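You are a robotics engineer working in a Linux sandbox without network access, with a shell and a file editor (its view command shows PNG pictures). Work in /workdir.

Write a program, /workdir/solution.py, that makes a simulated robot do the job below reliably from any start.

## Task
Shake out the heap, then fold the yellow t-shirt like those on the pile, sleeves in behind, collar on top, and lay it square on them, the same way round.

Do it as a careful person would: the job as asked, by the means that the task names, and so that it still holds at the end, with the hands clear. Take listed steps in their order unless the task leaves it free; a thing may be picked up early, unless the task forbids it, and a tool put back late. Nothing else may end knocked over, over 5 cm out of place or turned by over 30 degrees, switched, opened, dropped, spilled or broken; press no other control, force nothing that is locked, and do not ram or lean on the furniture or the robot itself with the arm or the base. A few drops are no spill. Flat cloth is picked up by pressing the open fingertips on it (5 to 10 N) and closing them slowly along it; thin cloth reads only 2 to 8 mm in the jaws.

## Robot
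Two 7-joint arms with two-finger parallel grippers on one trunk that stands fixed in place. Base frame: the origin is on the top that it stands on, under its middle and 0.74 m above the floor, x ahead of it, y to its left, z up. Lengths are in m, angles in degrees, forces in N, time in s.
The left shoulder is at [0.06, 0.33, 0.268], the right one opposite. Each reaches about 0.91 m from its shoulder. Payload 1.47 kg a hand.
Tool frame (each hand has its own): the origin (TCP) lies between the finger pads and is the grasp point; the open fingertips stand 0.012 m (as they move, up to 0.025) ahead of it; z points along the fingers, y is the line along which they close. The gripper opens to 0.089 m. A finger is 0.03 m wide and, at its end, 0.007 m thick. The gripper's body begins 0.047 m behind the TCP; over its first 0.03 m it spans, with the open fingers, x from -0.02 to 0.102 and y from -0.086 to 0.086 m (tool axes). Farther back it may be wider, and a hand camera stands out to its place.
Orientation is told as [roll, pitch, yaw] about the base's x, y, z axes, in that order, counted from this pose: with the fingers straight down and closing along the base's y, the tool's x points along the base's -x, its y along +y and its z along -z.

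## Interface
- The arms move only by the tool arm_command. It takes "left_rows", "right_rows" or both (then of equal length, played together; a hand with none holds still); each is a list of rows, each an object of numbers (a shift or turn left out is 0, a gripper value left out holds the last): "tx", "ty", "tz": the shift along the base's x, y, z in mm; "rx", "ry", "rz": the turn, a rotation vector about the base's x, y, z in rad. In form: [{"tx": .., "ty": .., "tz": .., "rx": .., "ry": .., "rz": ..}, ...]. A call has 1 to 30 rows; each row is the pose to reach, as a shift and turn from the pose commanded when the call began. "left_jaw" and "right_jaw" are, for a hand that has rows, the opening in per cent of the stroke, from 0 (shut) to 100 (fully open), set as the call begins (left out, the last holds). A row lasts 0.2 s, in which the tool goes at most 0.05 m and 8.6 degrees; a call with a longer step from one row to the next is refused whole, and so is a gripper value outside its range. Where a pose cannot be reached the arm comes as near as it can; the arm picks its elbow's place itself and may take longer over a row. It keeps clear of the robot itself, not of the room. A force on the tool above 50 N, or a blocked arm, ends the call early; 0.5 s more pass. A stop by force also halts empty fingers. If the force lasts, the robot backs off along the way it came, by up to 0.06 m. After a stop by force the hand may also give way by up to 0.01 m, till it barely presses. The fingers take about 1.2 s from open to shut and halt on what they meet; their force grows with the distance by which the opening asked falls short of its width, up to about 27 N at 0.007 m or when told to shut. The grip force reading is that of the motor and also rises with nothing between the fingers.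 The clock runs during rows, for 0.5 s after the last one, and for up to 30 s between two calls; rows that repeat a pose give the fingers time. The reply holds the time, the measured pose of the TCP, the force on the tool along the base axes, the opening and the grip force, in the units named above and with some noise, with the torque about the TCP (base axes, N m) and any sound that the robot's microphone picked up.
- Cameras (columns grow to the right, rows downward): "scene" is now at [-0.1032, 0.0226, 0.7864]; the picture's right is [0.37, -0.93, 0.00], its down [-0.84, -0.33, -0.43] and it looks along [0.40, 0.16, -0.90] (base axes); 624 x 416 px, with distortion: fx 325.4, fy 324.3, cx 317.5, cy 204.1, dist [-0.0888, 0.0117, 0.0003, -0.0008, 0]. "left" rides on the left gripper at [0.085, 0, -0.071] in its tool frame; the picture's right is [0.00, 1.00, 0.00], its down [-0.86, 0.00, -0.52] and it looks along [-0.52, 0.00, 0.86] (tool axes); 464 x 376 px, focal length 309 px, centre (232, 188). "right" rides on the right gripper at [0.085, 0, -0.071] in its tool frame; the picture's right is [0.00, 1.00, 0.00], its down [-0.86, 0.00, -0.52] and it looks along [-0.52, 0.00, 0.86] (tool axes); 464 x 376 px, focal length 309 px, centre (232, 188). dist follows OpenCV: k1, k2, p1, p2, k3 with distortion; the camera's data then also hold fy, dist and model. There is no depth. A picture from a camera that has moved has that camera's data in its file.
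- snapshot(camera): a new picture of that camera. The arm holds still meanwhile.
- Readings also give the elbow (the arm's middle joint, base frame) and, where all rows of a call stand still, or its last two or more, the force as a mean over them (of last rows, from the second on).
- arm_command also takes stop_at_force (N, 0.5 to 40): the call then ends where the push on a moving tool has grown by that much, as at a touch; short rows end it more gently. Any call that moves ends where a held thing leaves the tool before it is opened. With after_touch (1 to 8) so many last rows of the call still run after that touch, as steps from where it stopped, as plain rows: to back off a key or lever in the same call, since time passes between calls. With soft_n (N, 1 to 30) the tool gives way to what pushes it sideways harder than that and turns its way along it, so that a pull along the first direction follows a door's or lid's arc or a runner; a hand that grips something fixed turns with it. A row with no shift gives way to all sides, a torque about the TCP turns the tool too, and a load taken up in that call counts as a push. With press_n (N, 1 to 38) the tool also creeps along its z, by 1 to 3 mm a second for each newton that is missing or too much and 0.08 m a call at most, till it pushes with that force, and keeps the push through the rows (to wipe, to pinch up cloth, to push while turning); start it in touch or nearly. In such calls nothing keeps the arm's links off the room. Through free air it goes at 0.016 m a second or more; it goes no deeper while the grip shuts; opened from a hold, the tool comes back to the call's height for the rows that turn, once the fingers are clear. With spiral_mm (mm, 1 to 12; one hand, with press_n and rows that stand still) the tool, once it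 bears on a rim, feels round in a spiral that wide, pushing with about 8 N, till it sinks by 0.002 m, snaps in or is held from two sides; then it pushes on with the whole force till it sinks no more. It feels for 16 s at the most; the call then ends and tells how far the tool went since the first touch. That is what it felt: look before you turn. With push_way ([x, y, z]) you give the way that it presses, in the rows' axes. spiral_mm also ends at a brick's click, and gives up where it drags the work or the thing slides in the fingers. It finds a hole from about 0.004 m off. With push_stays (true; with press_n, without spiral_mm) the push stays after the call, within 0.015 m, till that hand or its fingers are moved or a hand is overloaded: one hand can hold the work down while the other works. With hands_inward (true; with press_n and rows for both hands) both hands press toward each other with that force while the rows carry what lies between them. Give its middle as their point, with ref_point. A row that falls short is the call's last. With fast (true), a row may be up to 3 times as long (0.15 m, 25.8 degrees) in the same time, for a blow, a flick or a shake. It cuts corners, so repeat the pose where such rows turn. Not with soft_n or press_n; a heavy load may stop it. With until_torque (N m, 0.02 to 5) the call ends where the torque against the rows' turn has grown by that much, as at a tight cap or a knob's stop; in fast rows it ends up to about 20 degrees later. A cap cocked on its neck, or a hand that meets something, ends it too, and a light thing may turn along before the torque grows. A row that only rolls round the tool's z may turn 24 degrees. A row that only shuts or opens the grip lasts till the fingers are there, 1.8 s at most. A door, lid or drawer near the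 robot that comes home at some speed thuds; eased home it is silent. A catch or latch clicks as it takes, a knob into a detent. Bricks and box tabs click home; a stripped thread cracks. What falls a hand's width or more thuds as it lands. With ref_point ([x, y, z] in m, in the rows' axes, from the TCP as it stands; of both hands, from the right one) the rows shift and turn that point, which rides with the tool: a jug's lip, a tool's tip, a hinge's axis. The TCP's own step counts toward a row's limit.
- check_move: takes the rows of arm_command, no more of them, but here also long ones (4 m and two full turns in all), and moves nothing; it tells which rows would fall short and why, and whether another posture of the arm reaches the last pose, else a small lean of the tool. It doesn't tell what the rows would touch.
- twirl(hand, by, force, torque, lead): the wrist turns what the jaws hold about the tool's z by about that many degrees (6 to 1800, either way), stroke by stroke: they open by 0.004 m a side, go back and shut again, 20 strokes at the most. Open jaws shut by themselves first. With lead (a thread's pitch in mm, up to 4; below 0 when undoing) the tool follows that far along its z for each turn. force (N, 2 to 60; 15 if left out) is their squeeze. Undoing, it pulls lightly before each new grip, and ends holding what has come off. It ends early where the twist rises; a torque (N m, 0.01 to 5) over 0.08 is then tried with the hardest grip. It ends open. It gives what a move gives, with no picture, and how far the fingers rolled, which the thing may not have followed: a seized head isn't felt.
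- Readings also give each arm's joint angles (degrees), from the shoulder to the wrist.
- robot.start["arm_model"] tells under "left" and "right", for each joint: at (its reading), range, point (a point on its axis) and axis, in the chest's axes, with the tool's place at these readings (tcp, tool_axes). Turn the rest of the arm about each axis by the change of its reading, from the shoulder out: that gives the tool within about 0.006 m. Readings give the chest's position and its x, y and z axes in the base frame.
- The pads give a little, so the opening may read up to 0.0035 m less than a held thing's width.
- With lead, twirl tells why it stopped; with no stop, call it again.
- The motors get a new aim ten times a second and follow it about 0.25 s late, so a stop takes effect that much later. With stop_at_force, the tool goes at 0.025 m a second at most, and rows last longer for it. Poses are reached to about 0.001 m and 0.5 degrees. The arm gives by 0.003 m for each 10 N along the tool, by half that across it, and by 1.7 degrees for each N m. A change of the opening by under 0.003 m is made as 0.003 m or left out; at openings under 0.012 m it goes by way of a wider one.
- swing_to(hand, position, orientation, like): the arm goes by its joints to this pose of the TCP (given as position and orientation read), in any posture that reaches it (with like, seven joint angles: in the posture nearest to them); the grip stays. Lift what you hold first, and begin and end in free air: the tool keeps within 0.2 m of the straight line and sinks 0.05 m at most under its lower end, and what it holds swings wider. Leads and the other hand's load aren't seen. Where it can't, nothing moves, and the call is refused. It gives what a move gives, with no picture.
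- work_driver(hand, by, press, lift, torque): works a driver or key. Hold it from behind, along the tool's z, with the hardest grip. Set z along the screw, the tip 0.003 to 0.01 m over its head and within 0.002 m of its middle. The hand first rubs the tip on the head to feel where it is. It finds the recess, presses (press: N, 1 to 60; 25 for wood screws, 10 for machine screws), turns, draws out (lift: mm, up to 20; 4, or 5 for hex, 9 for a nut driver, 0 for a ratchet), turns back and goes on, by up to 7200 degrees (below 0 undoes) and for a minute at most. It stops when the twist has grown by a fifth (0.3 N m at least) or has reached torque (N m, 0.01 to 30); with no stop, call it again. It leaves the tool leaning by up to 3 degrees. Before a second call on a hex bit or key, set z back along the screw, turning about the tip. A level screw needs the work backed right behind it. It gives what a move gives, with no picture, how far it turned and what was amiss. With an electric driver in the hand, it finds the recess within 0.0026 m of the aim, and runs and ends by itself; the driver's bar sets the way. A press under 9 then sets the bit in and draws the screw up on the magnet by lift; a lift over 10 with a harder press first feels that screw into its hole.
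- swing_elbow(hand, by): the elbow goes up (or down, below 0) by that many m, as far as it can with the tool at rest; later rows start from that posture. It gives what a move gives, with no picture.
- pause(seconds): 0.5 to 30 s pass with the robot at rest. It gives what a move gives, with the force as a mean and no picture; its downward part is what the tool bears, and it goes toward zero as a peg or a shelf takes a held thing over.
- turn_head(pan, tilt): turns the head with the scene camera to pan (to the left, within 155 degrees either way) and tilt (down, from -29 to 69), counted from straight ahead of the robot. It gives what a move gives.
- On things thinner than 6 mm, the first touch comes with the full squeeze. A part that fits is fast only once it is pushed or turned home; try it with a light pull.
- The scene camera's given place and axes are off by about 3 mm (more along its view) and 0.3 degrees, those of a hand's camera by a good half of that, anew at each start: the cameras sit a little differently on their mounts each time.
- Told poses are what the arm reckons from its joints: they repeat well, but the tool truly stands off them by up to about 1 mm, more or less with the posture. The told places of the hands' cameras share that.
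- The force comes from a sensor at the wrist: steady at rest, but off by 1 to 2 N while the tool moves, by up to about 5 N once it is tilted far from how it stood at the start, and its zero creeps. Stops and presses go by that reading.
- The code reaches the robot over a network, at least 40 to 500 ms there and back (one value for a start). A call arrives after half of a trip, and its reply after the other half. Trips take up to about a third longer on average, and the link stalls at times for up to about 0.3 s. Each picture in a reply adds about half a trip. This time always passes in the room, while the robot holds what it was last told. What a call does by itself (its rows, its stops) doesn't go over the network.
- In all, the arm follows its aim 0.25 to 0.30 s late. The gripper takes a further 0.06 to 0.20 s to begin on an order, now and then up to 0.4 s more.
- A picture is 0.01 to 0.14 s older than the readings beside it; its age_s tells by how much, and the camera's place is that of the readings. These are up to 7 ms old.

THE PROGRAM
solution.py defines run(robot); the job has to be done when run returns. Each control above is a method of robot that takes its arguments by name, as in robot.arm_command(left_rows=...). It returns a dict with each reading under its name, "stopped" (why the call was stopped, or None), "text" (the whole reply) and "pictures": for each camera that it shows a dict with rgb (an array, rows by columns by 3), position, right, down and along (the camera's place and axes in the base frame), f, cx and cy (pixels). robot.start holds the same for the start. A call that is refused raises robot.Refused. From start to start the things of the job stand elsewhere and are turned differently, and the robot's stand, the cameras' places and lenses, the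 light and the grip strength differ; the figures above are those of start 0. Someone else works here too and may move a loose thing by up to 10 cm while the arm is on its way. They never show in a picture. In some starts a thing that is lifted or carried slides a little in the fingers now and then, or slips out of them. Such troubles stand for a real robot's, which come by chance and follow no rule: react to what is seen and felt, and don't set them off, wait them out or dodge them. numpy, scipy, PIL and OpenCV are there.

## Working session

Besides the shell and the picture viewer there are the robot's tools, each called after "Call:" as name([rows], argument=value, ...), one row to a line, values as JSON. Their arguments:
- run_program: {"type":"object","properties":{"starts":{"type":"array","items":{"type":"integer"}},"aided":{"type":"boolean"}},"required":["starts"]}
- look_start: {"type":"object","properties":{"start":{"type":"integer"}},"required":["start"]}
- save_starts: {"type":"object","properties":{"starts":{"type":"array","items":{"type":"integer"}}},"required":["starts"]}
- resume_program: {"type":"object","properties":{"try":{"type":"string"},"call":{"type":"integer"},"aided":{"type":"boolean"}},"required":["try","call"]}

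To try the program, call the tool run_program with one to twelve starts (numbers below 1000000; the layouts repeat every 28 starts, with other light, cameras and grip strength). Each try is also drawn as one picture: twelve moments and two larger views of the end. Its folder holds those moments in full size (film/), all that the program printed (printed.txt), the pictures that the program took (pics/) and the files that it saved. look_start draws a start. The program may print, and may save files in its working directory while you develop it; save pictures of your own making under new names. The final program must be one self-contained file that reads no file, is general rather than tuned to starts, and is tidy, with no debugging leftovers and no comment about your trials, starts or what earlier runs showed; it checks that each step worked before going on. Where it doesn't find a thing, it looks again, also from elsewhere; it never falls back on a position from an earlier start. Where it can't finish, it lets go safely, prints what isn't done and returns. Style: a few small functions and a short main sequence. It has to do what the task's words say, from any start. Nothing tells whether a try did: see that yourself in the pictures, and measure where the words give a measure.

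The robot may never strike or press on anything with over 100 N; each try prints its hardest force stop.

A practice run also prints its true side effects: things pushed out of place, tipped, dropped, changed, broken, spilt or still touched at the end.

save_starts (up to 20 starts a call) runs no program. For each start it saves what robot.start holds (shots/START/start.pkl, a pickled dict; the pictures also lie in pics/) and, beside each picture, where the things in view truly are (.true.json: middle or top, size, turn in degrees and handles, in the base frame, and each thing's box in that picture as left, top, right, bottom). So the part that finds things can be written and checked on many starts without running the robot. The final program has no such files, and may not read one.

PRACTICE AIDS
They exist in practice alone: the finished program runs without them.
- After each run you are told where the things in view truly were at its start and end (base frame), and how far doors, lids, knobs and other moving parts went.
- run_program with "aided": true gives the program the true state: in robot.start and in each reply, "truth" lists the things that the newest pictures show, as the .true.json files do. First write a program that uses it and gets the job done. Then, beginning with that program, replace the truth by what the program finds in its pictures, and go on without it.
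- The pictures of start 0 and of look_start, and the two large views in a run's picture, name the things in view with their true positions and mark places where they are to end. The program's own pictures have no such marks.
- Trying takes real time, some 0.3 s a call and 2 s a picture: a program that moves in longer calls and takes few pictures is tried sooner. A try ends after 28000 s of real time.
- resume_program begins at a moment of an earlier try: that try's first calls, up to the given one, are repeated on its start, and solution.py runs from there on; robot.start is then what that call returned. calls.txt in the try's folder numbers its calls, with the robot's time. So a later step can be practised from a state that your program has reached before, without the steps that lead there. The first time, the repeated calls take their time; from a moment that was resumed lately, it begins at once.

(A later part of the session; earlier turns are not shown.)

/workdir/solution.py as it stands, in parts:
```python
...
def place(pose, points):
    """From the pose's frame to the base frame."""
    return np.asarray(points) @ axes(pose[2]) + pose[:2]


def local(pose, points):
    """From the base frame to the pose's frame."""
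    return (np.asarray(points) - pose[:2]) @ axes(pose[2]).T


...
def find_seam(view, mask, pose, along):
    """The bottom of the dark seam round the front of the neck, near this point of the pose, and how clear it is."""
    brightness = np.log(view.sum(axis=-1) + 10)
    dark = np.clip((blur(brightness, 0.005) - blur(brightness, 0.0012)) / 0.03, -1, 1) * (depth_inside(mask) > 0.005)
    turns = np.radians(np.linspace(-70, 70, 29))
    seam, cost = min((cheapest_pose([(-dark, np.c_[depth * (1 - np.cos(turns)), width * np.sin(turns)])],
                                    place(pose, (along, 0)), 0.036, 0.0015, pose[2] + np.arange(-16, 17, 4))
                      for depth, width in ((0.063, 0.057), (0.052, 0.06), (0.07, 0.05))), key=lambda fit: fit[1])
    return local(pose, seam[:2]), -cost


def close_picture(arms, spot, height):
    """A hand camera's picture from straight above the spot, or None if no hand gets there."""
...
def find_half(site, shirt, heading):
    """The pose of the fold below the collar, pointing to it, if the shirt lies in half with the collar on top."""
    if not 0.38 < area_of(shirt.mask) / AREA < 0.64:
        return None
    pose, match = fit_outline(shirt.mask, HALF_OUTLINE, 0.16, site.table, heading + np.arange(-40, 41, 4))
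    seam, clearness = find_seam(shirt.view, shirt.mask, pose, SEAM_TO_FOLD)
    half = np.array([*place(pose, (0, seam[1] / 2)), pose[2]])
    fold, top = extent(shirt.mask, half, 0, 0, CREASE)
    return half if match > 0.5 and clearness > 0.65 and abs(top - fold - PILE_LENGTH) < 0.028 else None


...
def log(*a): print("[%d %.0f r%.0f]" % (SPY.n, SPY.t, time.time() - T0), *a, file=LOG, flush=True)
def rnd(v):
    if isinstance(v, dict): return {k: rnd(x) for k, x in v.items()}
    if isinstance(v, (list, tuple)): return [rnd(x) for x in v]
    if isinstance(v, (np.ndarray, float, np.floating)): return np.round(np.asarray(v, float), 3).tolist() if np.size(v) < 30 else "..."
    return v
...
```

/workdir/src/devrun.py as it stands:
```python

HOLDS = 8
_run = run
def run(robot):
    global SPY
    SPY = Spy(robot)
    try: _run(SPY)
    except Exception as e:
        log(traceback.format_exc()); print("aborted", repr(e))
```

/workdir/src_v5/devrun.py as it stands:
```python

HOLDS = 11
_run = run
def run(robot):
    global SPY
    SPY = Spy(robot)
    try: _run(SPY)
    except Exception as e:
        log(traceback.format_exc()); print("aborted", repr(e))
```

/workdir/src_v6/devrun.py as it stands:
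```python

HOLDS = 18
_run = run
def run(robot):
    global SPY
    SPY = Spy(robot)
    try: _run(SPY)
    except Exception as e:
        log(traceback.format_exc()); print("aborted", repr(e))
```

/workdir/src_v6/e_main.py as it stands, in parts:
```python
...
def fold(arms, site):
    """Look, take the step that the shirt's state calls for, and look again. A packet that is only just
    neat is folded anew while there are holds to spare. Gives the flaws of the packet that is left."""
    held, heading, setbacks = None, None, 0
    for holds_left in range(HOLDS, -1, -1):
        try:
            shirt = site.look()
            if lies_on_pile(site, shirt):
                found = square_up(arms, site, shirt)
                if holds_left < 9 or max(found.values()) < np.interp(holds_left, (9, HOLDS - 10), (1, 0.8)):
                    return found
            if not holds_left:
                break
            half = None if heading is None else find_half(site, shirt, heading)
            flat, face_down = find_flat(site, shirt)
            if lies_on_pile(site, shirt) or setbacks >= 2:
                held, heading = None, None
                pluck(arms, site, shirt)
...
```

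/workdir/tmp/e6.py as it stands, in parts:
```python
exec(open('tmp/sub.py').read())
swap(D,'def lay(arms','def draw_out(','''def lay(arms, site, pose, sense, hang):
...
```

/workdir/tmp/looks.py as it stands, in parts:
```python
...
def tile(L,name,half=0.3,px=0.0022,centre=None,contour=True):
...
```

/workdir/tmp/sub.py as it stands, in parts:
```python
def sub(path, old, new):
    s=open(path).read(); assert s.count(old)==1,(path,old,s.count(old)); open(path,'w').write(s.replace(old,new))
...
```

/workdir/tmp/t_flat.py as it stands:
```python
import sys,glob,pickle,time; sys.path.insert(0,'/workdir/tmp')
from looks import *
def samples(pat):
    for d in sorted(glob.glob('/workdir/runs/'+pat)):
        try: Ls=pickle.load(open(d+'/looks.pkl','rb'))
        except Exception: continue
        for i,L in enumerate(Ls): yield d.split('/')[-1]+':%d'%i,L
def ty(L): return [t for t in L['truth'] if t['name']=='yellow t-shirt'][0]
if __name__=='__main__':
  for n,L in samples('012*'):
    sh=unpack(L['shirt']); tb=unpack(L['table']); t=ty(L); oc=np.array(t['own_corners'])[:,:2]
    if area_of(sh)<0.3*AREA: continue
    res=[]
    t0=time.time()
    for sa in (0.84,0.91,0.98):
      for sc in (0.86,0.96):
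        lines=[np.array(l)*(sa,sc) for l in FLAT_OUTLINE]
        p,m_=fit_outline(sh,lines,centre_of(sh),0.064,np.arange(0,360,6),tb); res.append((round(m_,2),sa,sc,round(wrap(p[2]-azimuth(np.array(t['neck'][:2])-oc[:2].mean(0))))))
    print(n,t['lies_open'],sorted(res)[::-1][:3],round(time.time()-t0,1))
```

```bash
cd /workdir; python3 - <<'E'
exec(open('tmp/sub.py').read())
sub(C,"    return local(pose, seam[:2]), -cost","    return local(pose, place(seam, (0.055, 0))) - (0.055, 0), -cost")
sub(D,"place(pose, (0, seam[1] / 2))","place(pose, (0, 0.8 * seam[1]))")
E
cat > src/exp11.py <<'E'
# force one redo: the first packet is always rejected; look before the pats
_sq = square_up; SEEN = []
def square_up(arms, site, shirt):
    r = _sq(arms, site, shirt); SEEN.append(r); log("SQUARE", rnd(r)); print({k: round(float(v), 2) for k, v in r.items()})
    return dict(r, forced=2.0) if len(SEEN) == 1 else dict(forced=0.1)
_pat = pat_flat; PRE = []
def pat_flat(arms, site, side):
    PRE.append((site.pile, side, dict(close_picture(arms, site.pile[:2], 0.42)))); pickle.dump(PRE, open("pre.pkl", "wb"))
    _pat(arms, site, side)
E
sed -i 's/^HOLDS = 8/HOLDS = 14/' src/devrun.py; grep -n "holds_left < 9" src/e_main.py; cat >> src/exp11.py <<'E'
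import inspect
E
sed -i '$d' src/exp11.py; bash tmp/build.sh with exp11; sed -i 's/if holds_left < 9 or max(found.values()) < np.interp(holds_left, (9, HOLDS - 10), (1, 0.8)):/if holds_left < 4 or max(found.values()) < 1:/' solution.py; grep -n "holds_left < 4" solution.py
```

```text
14:                if holds_left < 9 or max(found.values()) < np.interp(holds_left, (9, HOLDS - 10), (1, 0.8)):
1141 solution.py
1017:                if holds_left < 4 or max(found.values()) < 1:
```

Call:
run_program(starts=[450,455,459,460,468,469,472,473,448,452,467,474], aided=true)

```text
start 450: the program ran to its end; ended at 824 s after 355 calls; force stops 0; side effects: none; picture: runs/039_start450/film.png
truly, at the start (base frame, m): yellow t-shirt middle [0.276, 0.153, 0.028], its own corners (two of the hem, then the upper outer ends) [[0.287, 0.089, 0.002], [0.354, 0.152, 0.002], [0.365, 0.191, 0.001], [0.22, 0.079, 0.001]], the middle of its top edge [0.253, 0.253, 0.002], 21% lying open; folded red t-shirt middle [0.507, 0.25, 0.039], turned 29.0 degrees; folded blue t-shirt middle [0.51, 0.262, 0.018], turned 26.0 degrees; bamboo board middle [0.507, 0.257, 0.004], turned 27.0 degrees
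truly, at the end (base frame, m): yellow t-shirt middle [0.503, 0.242, 0.062], its own corners (two of the hem, then the upper outer ends) [[0.432, 0.285, 0.062], [0.515, 0.333, 0.056], [0.464, 0.252, 0.051], [0.521, 0.276, 0.055]], the middle of its top edge [0.444, 0.338, 0.052], 29% lying open
{'edges': 0.43, 'size': 0.45, 'cloth sticking out': 0.74, 'corners': 0.52, 'collar': 0.47, 'wrinkles': 0.45}
{'edges': 0.55, 'size': 0.37, 'cloth sticking out': 0.34, 'corners': 0.47, 'collar': 0.47, 'wrinkles': 0.44}
Done: the shirt lies folded on the pile.

start 455: the program ran to its end; ended at 779 s after 377 calls; force stops 0; side effects: none; picture: runs/039_start455/film.png
truly, at the start (base frame, m): yellow t-shirt middle [0.327, 0.007, 0.028], its own corners (two of the hem, then the upper outer ends) [[0.361, -0.049, 0.002], [0.399, 0.035, 0.002], [0.394, 0.075, 0.005], [0.304, -0.083, 0.001]], the middle of its top edge [0.267, 0.09, 0.002], 20% lying open; folded red t-shirt middle [0.532, 0.112, 0.039], turned 55.0 degrees; folded blue t-shirt middle [0.522, 0.121, 0.018], turned 52.0 degrees; bamboo board middle [0.528, 0.118, 0.004], turned 54.0 degrees
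truly, at the end (base frame, m): yellow t-shirt middle [0.318, -0.126, 0.008], its own corners (two of the hem, then the upper outer ends) [[0.256, 0.01, 0.005], [0.46, -0.201, 0.001], [0.471, -0.247, 0.001], [0.22, 0.008, 0.001]], the middle of its top edge [0.407, -0.029, 0.002], 55% lying open
{'edges': 0.69, 'size': 0.58, 'cloth sticking out': 0.31, 'corners': 0.45, 'collar': 0.42, 'wrinkles': 0.55}
Trying again: the hands cannot get to the cloth
Not done: the shirt could not be folded

start 459: the program ran to its end; ended at 668 s after 337 calls; force stops 0; side effects: none; picture: runs/039_start459/film.png
truly, at the start (base frame, m): yellow t-shirt middle [0.187, 0.007, 0.028], its own corners (two of the hem, then the upper outer ends) [[0.193, -0.058, 0.002], [0.264, -0.001, 0.002], [0.279, 0.038, 0.001], [0.126, -0.064, 0.001]], the middle of its top edge [0.17, 0.108, 0.002], 21% lying open; folded red t-shirt middle [0.528, 0.171, 0.039], turned 43.0 degrees; folded blue t-shirt middle [0.528, 0.186, 0.018], turned 41.0 degrees; bamboo board middle [0.526, 0.179, 0.004], turned 42.0 degrees
truly, at the end (base frame, m): yellow t-shirt middle [0.53, 0.169, 0.061], its own corners (two of the hem, then the upper outer ends) [[0.448, 0.223, 0.051], [0.489, 0.246, 0.051], [0.481, 0.162, 0.051], [0.545, 0.216, 0.061]], the middle of its top edge [0.451, 0.251, 0.051], 29% lying open
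Trying again: a move of the arms fell short
Trying again: a move of the arms fell short
Trying again: the cloth slipped out of the fingers
{'edges': 0.37, 'size': 0.44, 'cloth sticking out': 0.27, 'corners': 0.55, 'collar': 0.44, 'wrinkles': 0.47}
Not done: the shirt lies on the pile, but not neatly: forced

start 460: the program ran to its end; ended at 870 s after 389 calls; force stops 0; side effects: none; picture: runs/039_start460/film.png
truly, at the start (base frame, m): yellow t-shirt middle [0.288, 0.046, 0.028], its own corners (two of the hem, then the upper outer ends) [[0.34, 0.007, 0.002], [0.345, 0.099, 0.002], [0.326, 0.135, 0.001], [0.299, -0.046, 0.001]], the middle of its top edge [0.202, 0.102, 0.002], 21% lying open; folded red t-shirt middle [0.521, 0.14, 0.039], turned 43.0 degrees; folded blue t-shirt middle [0.521, 0.154, 0.018], turned 41.0 degrees; bamboo board middle [0.519, 0.147, 0.004], turned 42.0 degrees
truly, at the end (base frame, m): yellow t-shirt middle [0.361, 0.047, 0.016], its own corners (two of the hem, then the upper outer ends) [[0.556, -0.099, 0.002], [0.319, -0.128, 0.001], [0.13, 0.076, 0.002], [0.529, 0.125, 0.054]], the middle of its top edge [0.331, 0.237, 0.002], 77% lying open
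{'edges': 0.88, 'size': 0.78, 'cloth sticking out': 0.59, 'corners': 0.52, 'collar': 0.47, 'wrinkles': 1.01}
Not done: the shirt could not be folded

start 468: the program ran to its end; ended at 735 s after 360 calls; force stops 0; side effects: none; picture: runs/039_start468/film.png
truly, at the start (base frame, m): yellow t-shirt middle [0.484, -0.093, 0.028], its own corners (two of the hem, then the upper outer ends) [[0.545, -0.119, 0.002], [0.527, -0.029, 0.002], [0.5, 0.002, 0.001], [0.518, -0.18, 0.001]], the middle of its top edge [0.388, -0.061, 0.002], 20% lying open; folded red t-shirt middle [0.524, 0.258, 0.039], turned 84.0 degrees; folded blue t-shirt middle [0.515, 0.272, 0.018], turned 81.0 degrees; bamboo board middle [0.518, 0.262, 0.004], turned 82.0 degrees
truly, at the end (base frame, m): yellow t-shirt middle [0.36, -0.046, 0.006], its own corners (two of the hem, then the upper outer ends) [[0.533, -0.218, 0.036], [0.538, 0.065, 0.012], [0.244, 0.125, 0.017], [0.259, -0.17, 0.001]], the middle of its top edge [0.179, -0.013, 0.002], 81% lying open
{'edges': 0.63, 'size': 0.43, 'cloth sticking out': 0.2, 'corners': 0.33, 'collar': 0.41, 'wrinkles': 0.54}
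Trying again: the hands cannot get to the cloth
Trying again: the hands cannot get to the cloth
Not done: the shirt could not be folded

start 469: the program ran to its end; ended at 599 s after 294 calls; force stops 0; side effects: none; picture: runs/039_start469/film.png
truly, at the start (base frame, m): yellow t-shirt middle [0.36, 0.02, 0.028], its own corners (two of the hem, then the upper outer ends) [[0.37, -0.044, 0.002], [0.437, 0.018, 0.002], [0.449, 0.057, 0.001], [0.303, -0.054, 0.001]], the middle of its top edge [0.336, 0.12, 0.002], 20% lying open; folded red t-shirt middle [0.56, 0.171, 0.039], turned 33.0 degrees; folded blue t-shirt middle [0.563, 0.186, 0.018], turned 30.0 degrees; bamboo board middle [0.559, 0.179, 0.004], turned 32.0 degrees
truly, at the end (base frame, m): yellow t-shirt middle [0.562, 0.175, 0.061], its own corners (two of the hem, then the upper outer ends) [[0.51, 0.247, 0.057], [0.564, 0.286, 0.051], [0.545, 0.172, 0.051], [0.579, 0.234, 0.054]], the middle of its top edge [0.496, 0.255, 0.058], 28% lying open
{'edges': 0.53, 'size': 0.26, 'cloth sticking out': 0.41, 'corners': 0.32, 'collar': 0.43, 'wrinkles': 0.47}
{'edges': 1.27, 'size': 1.35, 'cloth sticking out': 0.34, 'corners': 0.35, 'collar': 0.5, 'wrinkles': 0.62}
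Done: the shirt lies folded on the pile.

start 472: the program ran to its end; ended at 758 s after 353 calls; force stops 0; side effects: none; picture: runs/039_start472/film.png
truly, at the start (base frame, m): yellow t-shirt middle [0.315, 0.013, 0.028], its own corners (two of the hem, then the upper outer ends) [[0.354, -0.039, 0.002], [0.385, 0.048, 0.002], [0.377, 0.088, 0.001], [0.3, -0.079, 0.001]], the middle of its top edge [0.248, 0.09, 0.002], 21% lying open; folded red t-shirt middle [0.453, 0.214, 0.039], turned 45.0 degrees; folded blue t-shirt middle [0.452, 0.228, 0.018], turned 42.0 degrees; bamboo board middle [0.451, 0.221, 0.004], turned 43.0 degrees
truly, at the end (base frame, m): yellow t-shirt middle [0.452, 0.213, 0.062], its own corners (two of the hem, then the upper outer ends) [[0.368, 0.267, 0.054], [0.406, 0.294, 0.051], [0.41, 0.195, 0.051], [0.433, 0.236, 0.057]], the middle of its top edge [0.377, 0.289, 0.054], 26% lying open
{'edges': 0.53, 'size': 0.39, 'cloth sticking out': 0.25, 'corners': 0.37, 'collar': 0.41, 'wrinkles': 0.53}
{'edges': 0.79, 'size': 0.74, 'cloth sticking out': 0.46, 'corners': 0.37, 'collar': 0.48, 'wrinkles': 0.52}
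Done: the shirt lies folded on the pile.

start 473: the program ran to its end; ended at 872 s after 390 calls; force stops 0; side effects: none; picture: runs/039_start473/film.png
truly, at the start (base frame, m): yellow t-shirt middle [0.187, 0.019, 0.028], its own corners (two of the hem, then the upper outer ends) [[0.23, -0.03, 0.002], [0.254, 0.058, 0.002], [0.243, 0.098, 0.001], [0.179, -0.074, 0.001]], the middle of its top edge [0.115, 0.092, 0.002], 20% lying open; folded red t-shirt middle [0.441, 0.168, 0.039], turned 71.0 degrees; folded blue t-shirt middle [0.436, 0.181, 0.018], turned 68.0 degrees; bamboo board middle [0.436, 0.174, 0.004], turned 70.0 degrees
truly, at the end (base frame, m): yellow t-shirt middle [0.449, 0.156, 0.031], its own corners (two of the hem, then the upper outer ends) [[0.286, 0.064, 0.011], [0.284, 0.254, 0.002], [0.45, 0.326, 0.001], [0.549, 0.025, 0.004]], the middle of its top edge [0.559, 0.118, 0.046], 61% lying open
{'edges': 0.38, 'size': 0.49, 'cloth sticking out': 0.4, 'corners': 0.39, 'collar': 0.43, 'wrinkles': 0.48}
Not done: the shirt could not be folded

start 448: the program ran to its end; ended at 879 s after 385 calls; force stops 0; side effects: none; picture: runs/039_start448/film.png
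truly, at the start (base frame, m): yellow t-shirt middle [0.213, 0.093, 0.028], its own corners (two of the hem, then the upper outer ends) [[0.227, 0.029, 0.002], [0.291, 0.095, 0.002], [0.3, 0.135, 0.001], [0.162, 0.015, 0.001]], the middle of its top edge [0.184, 0.19, 0.002], 20% lying open; folded red t-shirt middle [0.451, 0.178, 0.039], turned 49.0 degrees; folded blue t-shirt middle [0.446, 0.191, 0.018], turned 46.0 degrees; bamboo board middle [0.449, 0.185, 0.004], turned 48.0 degrees
truly, at the end (base frame, m): yellow t-shirt middle [0.272, 0.242, 0.015], its own corners (two of the hem, then the upper outer ends) [[0.331, 0.432, 0.012], [0.281, 0.228, 0.038], [0.317, 0.071, 0.001], [0.241, 0.26, 0.001]], the middle of its top edge [0.135, 0.138, 0.006], 37% lying open
{'edges': 0.3, 'size': 0.22, 'cloth sticking out': 0.14, 'corners': 0.28, 'collar': 0.42, 'wrinkles': 0.6}
Trying again: a move of the arms fell short
Not done: the shirt could not be folded

start 452: the program ran to its end; ended at 764 s after 349 calls; force stops 0; side effects: none; picture: runs/039_start452/film.png
truly, at the start (base frame, m): yellow t-shirt middle [0.184, 0.061, 0.028], its own corners (two of the hem, then the upper outer ends) [[0.225, 0.01, 0.002], [0.253, 0.097, 0.002], [0.244, 0.137, 0.001], [0.172, -0.032, 0.001]], the middle of its top edge [0.115, 0.136, 0.002], 20% lying open; folded red t-shirt middle [0.481, 0.177, 0.039], turned 25.0 degrees; folded blue t-shirt middle [0.483, 0.187, 0.018], turned 23.0 degrees; bamboo board middle [0.482, 0.184, 0.004], turned 24.0 degrees
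truly, at the end (base frame, m): yellow t-shirt middle [0.5, 0.179, 0.061], its own corners (two of the hem, then the upper outer ends) [[0.435, 0.244, 0.054], [0.477, 0.254, 0.062], [0.442, 0.206, 0.063], [0.522, 0.223, 0.051]], the middle of its top edge [0.45, 0.282, 0.051], 29% lying open
{'edges': 0.34, 'size': 0.28, 'cloth sticking out': 0.17, 'corners': 0.25, 'collar': 0.43, 'wrinkles': 0.54}
Trying again: a move of the arms fell short
{'edges': 0.31, 'size': 0.31, 'cloth sticking out': 0.25, 'corners': 0.37, 'collar': 0.43, 'wrinkles': 0.54}
Done: the shirt lies folded on the pile.

start 467: the program ran to its end; ended at 477 s after 226 calls; force stops 0; side effects: none; picture: runs/039_start467/film.png
truly, at the start (base frame, m): yellow t-shirt middle [0.131, 0.019, 0.028], its own corners (two of the hem, then the upper outer ends) [[0.184, -0.021, 0.002], [0.189, 0.071, 0.002], [0.17, 0.107, 0.001], [0.143, -0.074, 0.001]], the middle of its top edge [0.046, 0.074, 0.002], 21% lying open; folded red t-shirt middle [0.361, 0.139, 0.039], turned 37.0 degrees; folded blue t-shirt middle [0.365, 0.156, 0.018], turned 35.0 degrees; bamboo board middle [0.359, 0.146, 0.004], turned 36.0 degrees
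truly, at the end (base frame, m): yellow t-shirt middle [0.375, 0.151, 0.047], its own corners (two of the hem, then the upper outer ends) [[0.453, 0.225, 0.012], [0.386, 0.33, 0.026], [0.385, 0.12, 0.093], [0.442, 0.023, 0.001]], the middle of its top edge [0.263, 0.033, 0.003], 42% lying open
{'edges': 0.44, 'size': 0.4, 'cloth sticking out': 0.15, 'corners': 0.3, 'collar': 0.41, 'wrinkles': 0.55}
{'edges': 3.18, 'size': 4.37, 'cloth sticking out': 2.95, 'corners': 1.84, 'collar': 1.09, 'wrinkles': 2.93}
Done: the shirt lies folded on the pile.

start 474: the program ran to its end; ended at 866 s after 391 calls; force stops 0; side effects: none; picture: runs/039_start474/film.png
truly, at the start (base frame, m): yellow t-shirt middle [0.214, -0.011, 0.028], its own corners (two of the hem, then the upper outer ends) [[0.243, -0.069, 0.002], [0.288, 0.011, 0.002], [0.288, 0.051, 0.003], [0.183, -0.099, 0.001]], the middle of its top edge [0.161, 0.077, 0.002], 21% lying open; folded red t-shirt middle [0.355, 0.147, 0.039], turned 51.0 degrees; folded blue t-shirt middle [0.347, 0.159, 0.018], turned 49.0 degrees; bamboo board middle [0.352, 0.154, 0.004], turned 50.0 degrees
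truly, at the end (base frame, m): yellow t-shirt middle [0.616, 0.208, 0.004], its own corners (two of the hem, then the upper outer ends) [[0.51, 0.323, 0.006], [0.628, 0.366, 0.01], [0.617, 0.095, 0.034], [0.629, 0.128, 0.002]], the middle of its top edge [0.664, 0.072, -0.062], 38% lying open
{'edges': 0.62, 'size': 0.34, 'cloth sticking out': 0.2, 'corners': 0.31, 'collar': 0.46, 'wrinkles': 0.66}
Trying again: the cloth slipped out of the fingers
Not done: the shirt could not be folded
```

```bash
cd /workdir; python3 tmp/seq.py '039_start*' | cut -c1-420; grep -h -B3 SETBACK runs/039_start*/log.txt | grep -v -E "fit_outline|find_seam" | cut -c1-300; python3 - <<'E'
import sys,glob; sys.path.insert(0,'/workdir/tmp')
from looks import *
D=sorted(glob.glob('/workdir/runs/039_start*'))
for n,part in enumerate((D[:6],D[6:])):
  rows=[]
  for d in part:
    Ls=pickle.load(open(d+'/looks.pkl','rb')); a=5 if '459' not in d else 1
    r=[tile(L,d[-3:]+':%d'%(a+i),half=0.3,px=0.003) for i,L in enumerate(Ls[a:a+10])]
    rows.append(np.hstack(r+[r[0]*0]*(10-len(r))))
  cv2.imwrite('/workdir/tmp/%s.png'%'ab'[n],np.vstack(rows))
E
```

```text
448 0:a20 S0+S1 0.45 | 1:a56 H1+H0(hem) 0.28 | 2:a74 MID | 3:a53 CREASE | 4:a30 | 5:a38 ?+? 0.44 | 6:a47 S0+? 0.35 | 7:a50 S0+? 0.31 | 8:a70 H1+H0(hem) 0.28 | 9:a70 H1+N 0.38 | 10:a48 S1+N 0.23 | 11:a56 N+H1(hem) 0.40 | 12:a56 H0+H1(hem) 0.30 | 13:a65 H0+N !a move of the arms | 14:a36 !the shirt could no
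450 0:a21 S0+S1 0.44 | 1:a61 H1+H0(hem) 0.29 | 2:a79 MID | 3:a57 CREASE | 4:a31 | 5:a31 | 6:a31 | 7:a31 | 8:a42 ?+H0 0.41 | 9:a39 S0+H0 0.39 | 10:a44 ?+H0(hem) 0.23 | 11:a65 H0+S1(hem) 0.30 | 12:a77 MID | 13:a50 CREASE | 14:a30
452 0:a21 S0+S1 0.44 | 1:a59 H1+H0(hem) 0.29 | 2:a74 MID | 3:a54 CREASE | 4:a29 | 5:a34 N+H0 0.45 | 6:a48 H1+? 0.23 !a move of the arms | 7:a61 H0+N 0.49 | 8:a53 H1+S0 0.34 | 9:a85 S0+N 0.30 | 10:a80 MID | 11:a54 CREASE | 12:a30
455 0:a20 S0+S1 0.42 | 1:a54 H1+H0(hem) 0.29 | 2:a82 MID | 3:a51 CREASE | 4:a28 | 5:a36 ?+H0 0.40 | 6:a52 S0+H1 0.35 | 7:a71 S0+H1(hem) 0.35 | 8:a72 MID | 9:a54 ?+? 0.44 | 10:a48 S0+? 0.32 | 11:a62 ?+S0(hem) 0.30 | 12:a87 MID | 13:a57 CREASE !the hands cannot g | 14:a57 !the shirt could no
459 0:a21 S0+S1 0.43 | 1:a65 H1+H0(hem) !a move of the arms | 2:a65 S0+S1 0.48 | 3:a54 H1+H0(hem) 0.28 | 4:a72 H1+N !a move of the arms | 5:a33 H1+S1 0.42 | 6:a60 S0+N 0.20 | 7:a71 S0+? !the cloth slipped  | 8:a32 S0+S1 0.39 | 9:a63 H1+H0(hem) 0.30 | 10:a74 MID | 11:a53 CREASE | 12:a29 !the shirt lies on 
460 0:a21 S0+S1 0.44 | 1:a64 H1+H0(hem) 0.29 | 2:a72 MID | 3:a51 CREASE | 4:a28 | 5:a37 N+H0 0.44 | 6:a68 S0+H1 0.35 | 7:a81 S0+H1(hem) 0.36 | 8:a84 S1+H0(hem) 0.33 | 9:a73 H0+S0 0.39 | 10:a60 S1+N 0.30 | 11:a83 ?+H1 0.37 | 12:a71 S1+H0(hem) 0.35 | 13:a73 N+S0 0.31 | 14:a80 !the shirt could no
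467 0:a21 S0+S1 0.44 | 1:a57 H1+H0(hem) 0.29 | 2:a83 MID | 3:a51 CREASE | 4:a29 | 5:a30 N+H1 0.44 | 6:a57 H0+H1(hem) 0.27 | 7:a62 H1+N 0.39 | 8:a40
468 0:a21 S0+S1 0.43 | 1:a64 H1+H0(hem) 0.31 | 2:a93 MID | 3:a53 CREASE | 4:a28 | 5:a37 N+H0 0.44 | 6:a64 S0+H1 0.35 | 7:a95 MID | 8:a54 CREASE !the hands cannot g | 9:a54 CREASE !the hands cannot g | 10:a54 | 11:a32 ?+H0 0.32 | 12:a55 S1+H0(hem) 0.35 | 13:a93 H1+H0(hem)(down) 0.27 | 14:a84 !the shirt could no
469 0:a21 S0+S1 0.43 | 1:a63 H1+H0(hem) 0.30 | 2:a82 MID | 3:a55 CREASE | 4:a30 | 5:a37 N+H0 0.40 | 6:a56 S0+H1 0.34 | 7:a87 H1+H0(hem)(down) 0.25 | 8:a74 MID | 9:a50 CREASE | 10:a29
472 0:a20 S0+S1 0.43 | 1:a55 H1+H0(hem) 0.29 | 2:a74 MID | 3:a52 CREASE | 4:a29 | 5:a33 N+H1 0.43 | 6:a57 S0+H1 0.34 | 7:a85 S1+H0(hem) 0.34 | 8:a77 N+S0 0.31 | 9:a84 H0+H1(hem)(down) 0.27 | 10:a78 MID | 11:a48 CREASE | 12:a27
473 0:a21 S0+S1 0.43 | 1:a59 H1+H0(hem) 0.29 | 2:a78 MID | 3:a53 CREASE | 4:a29 | 5:a32 N+H0 0.43 | 6:a59 S0+H1 0.35 | 7:a78 H1+H0(hem) 0.27 | 8:a77 S0+S1(down) 0.38 | 9:a57 H1+H0(hem) 0.27 | 10:a61 ?+N(hem) 0.32 | 11:a62 H1+S0 0.31 | 12:a76 ?+S1 0.37 | 13:a61 S0+N 0.31 | 14:a62 !the shirt could no
474 0:a21 S0+S1 0.44 | 1:a58 H1+H0(hem) 0.30 | 2:a88 MID | 3:a53 CREASE | 4:a31 | 5:a35 ?+? 0.34 | 6:a48 N+S0 0.20 | 7:a61 S0+? 0.42 | 8:a62 ?+S1 0.28 | 9:a62 S1+S0(hem) 0.31 | 10:a74 ?+H1(hem)(down) !the cloth slipped  | 11:a30 N+H1 0.45 | 12:a50 H1+?(hem) 0.30 | 13:a57 ?+S0(hem) 0.31 | 14:a36 !the shirt could no
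[359 822 r4071] TAKE {'left': [0.269, 0.202, 63.02], 'right': [0.197, -0.137, 78.02]} 90
[368 844 r4164] closed {'left': (0.0049, np.float64(0.009)), 'right': (0.0032, np.float64(0.004))}
[368 844 r4164] after pinch l [0.29, 0.195, 0.009, -25.024, 1.8, -2.054] gap=0.0049 F=[-1.6, -0.1, 7.8] q=[-22, -25, 66, 169, 52, 30, -31] | r [0.199, -0.135, 0.004, -11.899, 0.397, 0.427] gap=0.0032 F=[0.9, 0.6, 8.6] q=[22, -21, 44, 174, 35, 26, 44] |
[369 848 r4187] SETBACK ('a move of the arms fell short',) ['run:1048', 'fold:1033', 'shake_out:770', 'carry:254', 'move:233', 'play:215']
--
[384 878 r4280] LOOK 14 area 0.36 pile [0.456, 0.171, 139.0] {'top_z': 0.051, 'lies_open': 0.37} [('red', [0.463, 0.181], 135), ('blue', [0.462, 0.194], 132), ('bamb', [0.459, 0.191], 134)]
[384 878 r4280] SETBACK ('the shirt could not be folded',) ['_run_module_as_main:203', '_run_code:88', '<module>:74', 'run:1161', 'run:1053']
--
[192 428 r2575]   TEXT arm_command ["left hand out of reach, approached as far as the arm can: row 22 (row 22: the arm would meet the robot's body; short by 0.017 m and 1.0 degrees)"]
[192 428 r2575] before let_go l [0.294, 0.237, 0.024, 134.498, 1.19, -1.354] gap=0.0024 F=[-0.9, 0.2, 0.0] q=[-99, 56, 104, 168, -70, 58, -158] | r [0.126, 0.081, 0.01, -45.61, -1.673, 2.28] gap=0.0040 F=[1.5, 0.4, 0.2] q=[31, 16, 47, 141, -21, 27, 140] |
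[194 431 r2592]   TEXT arm_command ["left hand out of reach, approached as far as the arm can: row 1 (row 1: the arm would meet the robot's body; short by 0.012 m and 0.0 degrees)"]
[194 431 r2592] SETBACK ('a move of the arms fell short',) ['lay:643', 'g:1097', 'let_go:617', 'shift:236', 'move:233', 'play:215']
--
[359 754 r4043] TAKE {'left': [0.302, -0.009, 135.5], 'right': [0.181, -0.132, 135.5]} 145.5
[363 759 r4048] REFUSED swing_to {'hand': 'right', 'position': [0.181, -0.132, 0.184], 'orientation': [0.0, 0.0, -134.5], 'like': [58.586, 0.0, 0.0, 100.0, 0.0, 80.0, 13.086]} it found no way there; nothing moved
[364 762 r4051] SETBACK ('the hands cannot get to the cloth',) ['run:1161', 'run:1048', 'fold:1029', 'lay_on_pile:906', 'take:1132', 'take:586']
--
[376 778 r4072] LOOK 14 area 0.57 pile [0.536, 0.112, 145.5] {'top_z': 0.032, 'lies_open': 0.55} [('red', [0.534, 0.115], 146), ('blue', [0.524, 0.124], 143), ('bamb', [0.53, 0.122], 144)]
[376 778 r4072] SETBACK ('the shirt could not be folded',) ['_run_module_as_main:203', '_run_code:88', '<module>:74', 'run:1161', 'run:1053']
--
[46 96 r470] closed {'left': (0.0037, np.float64(0.002)), 'right': (0.0032, np.float64(0.002))}
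[46 96 r470] after pinch l [0.261, 0.167, 0.002, -15.9, -0.055, -0.192] gap=0.0037 F=[0.5, -1.5, 8.7] q=[-4, -18, 53, 170, 35, 25, -1] | r [0.181, -0.103, 0.002, -15.899, 0.398, 0.303] gap=0.0032 F=[0.4, 1.9, 7.9] q=[14, -20, 60, 170, 41, 27, 50] |
[47 96 r475]   TEXT arm_command ['stops so far: 1', "stopped in row 1 (right hand): the arm was blocked (arm near the robot's body); the commanded pose is now the measured one"]
[47 96 r475] SETBACK ('a move of the arms fell short',) ['run:1048', 'fold:1033', 'shake_out:770', 'carry:254', 'move:233', 'play:215']
--
[121 247 r1323] closed {'left': (0.0037, np.float64(0.004)), 'right': (0.0012, np.float64(0.003))}
[121 247 r1323] after pinch l [0.324, 0.213, 0.004, -15.6, 0.385, -0.108] gap=0.0037 F=[0.0, 0.8, 9.4] q=[-44, -23, 79, 163, 48, 30, -26] | r [0.235, -0.118, 0.003, -15.795, 0.793, 1.334] gap=0.0012 F=[-1.0, -0.9, 7.6] q=[-10, -23, 72, 166, 50, 29, 32] |
[122 248 r1337]   TEXT arm_command ['stops so far: 1', 'stopped in row 3 (right hand): the held thing left the tool; the commanded pose is now the measured one']
[122 248 r1337] SETBACK ('a move of the arms fell short',) ['run:1048', 'fold:1033', 'shake_out:770', 'carry:254', 'move:233', 'play:215']
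--
[199 399 r2242] closed {'left': (0.0032, np.float64(0.003)), 'right': (0.0012, np.float64(0.003))}
[199 399 r2242] after pinch l [0.31, 0.188, 0.003, 35.6, 0.046, 0.279] gap=0.0032 F=[-0.4, -0.2, 7.4] q=[-32, -16, 70, 164, 36, 26, 40] | r [0.507, -0.086, 0.003, 35.701, 0.127, 0.337] gap=0.0012 F=[-1.1, 1.4, 8.1] q=[28, 25, 1, 120, -1, 34, -7] |
[200 402 r2275]   TEXT arm_command ['stops so far: 1']
[200 402 r2275] SETBACK ('the cloth slipped out of the fingers',) ['run:1048', 'fold:1033', 'shake_out:771', 'g:1097', 'pull_taut:598', 'check_held:593']
--
[336 667 r3882] jutting -> [0.004, [0.559, 0.273, 404.0]]
[336 667 r3882] flaws -> {'edges': 0.37, 'size': 0.443, 'cloth sticking out': 0.266, 'corners': 0.551, 'collar': 0.441, 'wrinkles': 0.466}
[336 667 r3882] SQUARE {'edges': 0.37, 'size': 0.443, 'cloth sticking out': 0.266, 'corners': 0.551, 'collar': 0.441, 'wrinkles': 0.466}
[336 667 r3882] SETBACK ('the shirt lies on the pile, but not neatly: forced',) ['_run_module_as_main:203', '_run_code:88', '<module>:74', 'run:1161', 'run:1055']
--
[375 833 r4484] plan_lay -> [[0.25, 0.17, -55.0], -1]
[378 848 r4564] before let_go l [0.382, 0.25, 0.01, -55.07, 2.466, -3.901] gap=0.0039 F=[-0.5, -1.1, 0.4] q=[0, -3, 14, 160, 11, 20, -52] | r [0.13, 0.073, 0.01, -55.17, -2.466, 3.901] gap=0.0039 F=[0.3, 1.4, 0.6] q=[41, 11, 36, 145, -7, 23, 138] |
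[388 868 r4598] LOOK 14 area 0.80 pile [0.525, 0.136, 134.5] {'top_z': 0.067, 'lies_open': 0.77} [('red', [0.521, 0.139], 133), ('blue', [0.521, 0.154], 131), ('bamb', [0.519, 0.147], 132)]
[388 868 r4598] SETBACK ('the shirt could not be folded',) ['_run_module_as_main:203', '_run_code:88', '<module>:74', 'run:1161', 'run:1053']
--
[231 485 r2823] TAKE {'left': [0.299, 0.085, 51.5], 'right': [0.435, -0.023, 51.5]} -6.5
[232 488 r2825] SETBACK ('the hands cannot get to the cloth',) ['run:1161', 'run:1048', 'fold:1029', 'lay_on_pile:906', 'take:1132', 'take:586']
--
[247 507 r2849] TAKE {'left': [0.192, -0.048, 51.0], 'right': [0.327, -0.157, 51.0]} -5.5
[248 509 r2850] SETBACK ('the hands cannot get to the cloth',) ['run:1161', 'run:1048', 'fold:1029', 'lay_on_pile:906', 'take:1132', 'take:586']
--
[359 734 r3787] LOOK 14 area 0.84 pile [0.528, 0.257, 174.5] {'top_z': 0.036, 'lies_open': 0.81} [('red', [0.525, 0.258], 174), ('blue', [0.515, 0.272], 171), ('bamb', [0.518, 0.262], 172)]
[359 734 r3787] SETBACK ('the shirt could not be folded',) ['_run_module_as_main:203', '_run_code:88', '<module>:74', 'run:1161', 'run:1053']
--
[376 843 r4474] plan_lay -> [[0.55, 0.22, 30.0], 1]
[379 852 r4526] before let_go l [0.459, 0.346, 0.07, 29.758, 0.0, 0.0] gap=0.0032 F=[0.3, -1.7, -0.2] q=[16, 0, -18, 142, 0, 38, 27] | r [0.614, 0.078, 0.07, 29.957, 0.0, 0.0] gap=0.0021 F=[-0.7, 0.3, -0.3] q=[30, 53, 11, 61, -10, 66, 11] |
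[389 870 r4566] LOOK 14 area 0.62 pile [0.444, 0.166, 161.0] {'top_z': 0.076, 'lies_open': 0.61} [('red', [0.449, 0.165], 159), ('blue', [0.442, 0.176], 156), ('bamb', [0.444, 0.17], 157)]
[389 870 r4566] SETBACK ('the shirt could not be folded',) ['_run_module_as_main:203', '_run_code:88', '<module>:74', 'run:1161', 'run:1053']
--
[289 647 r3961] closed {'left': (0.0, np.float64(0.003)), 'right': (0.0032, np.float64(0.003))}
[294 658 r4055] closed {'left': (0.0016, np.float64(0.004))}
[294 658 r4055] after pinch l [0.501, 0.079, 0.004, -35.001, 0.074, -0.418] gap=0.0016 F=[-2.9, -1.0, 7.6] q=[27, 25, 2, 120, -2, 35, -4] | r [0.319, -0.185, 0.003, -35.2, 0.231, 0.327] gap=0.0032 F=[0.3, -0.1, 6.8] q=[-33, -13, 70, 163, 30, 24, 44] |
[295 662 r4080] SETBACK ('the cloth slipped out of the fingers',) ['run:1048', 'fold:1033', 'shake_out:771', 'g:1097', 'pull_taut:598', 'check_held:593']
--
[390 864 r4899] LOOK 14 area 0.36 pile [0.359, 0.144, 143.0] {'top_z': 0.04, 'lies_open': 0.38} [('red', [0.35, 0.149], 140), ('blue', [0.343, 0.16], 138), ('bamb', [0.347, 0.154], 139)]
[390 864 r4899] SETBACK ('the shirt could not be folded',) ['_run_module_as_main:203', '_run_code:88', '<module>:74', 'run:1161', 'run:1053']
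```

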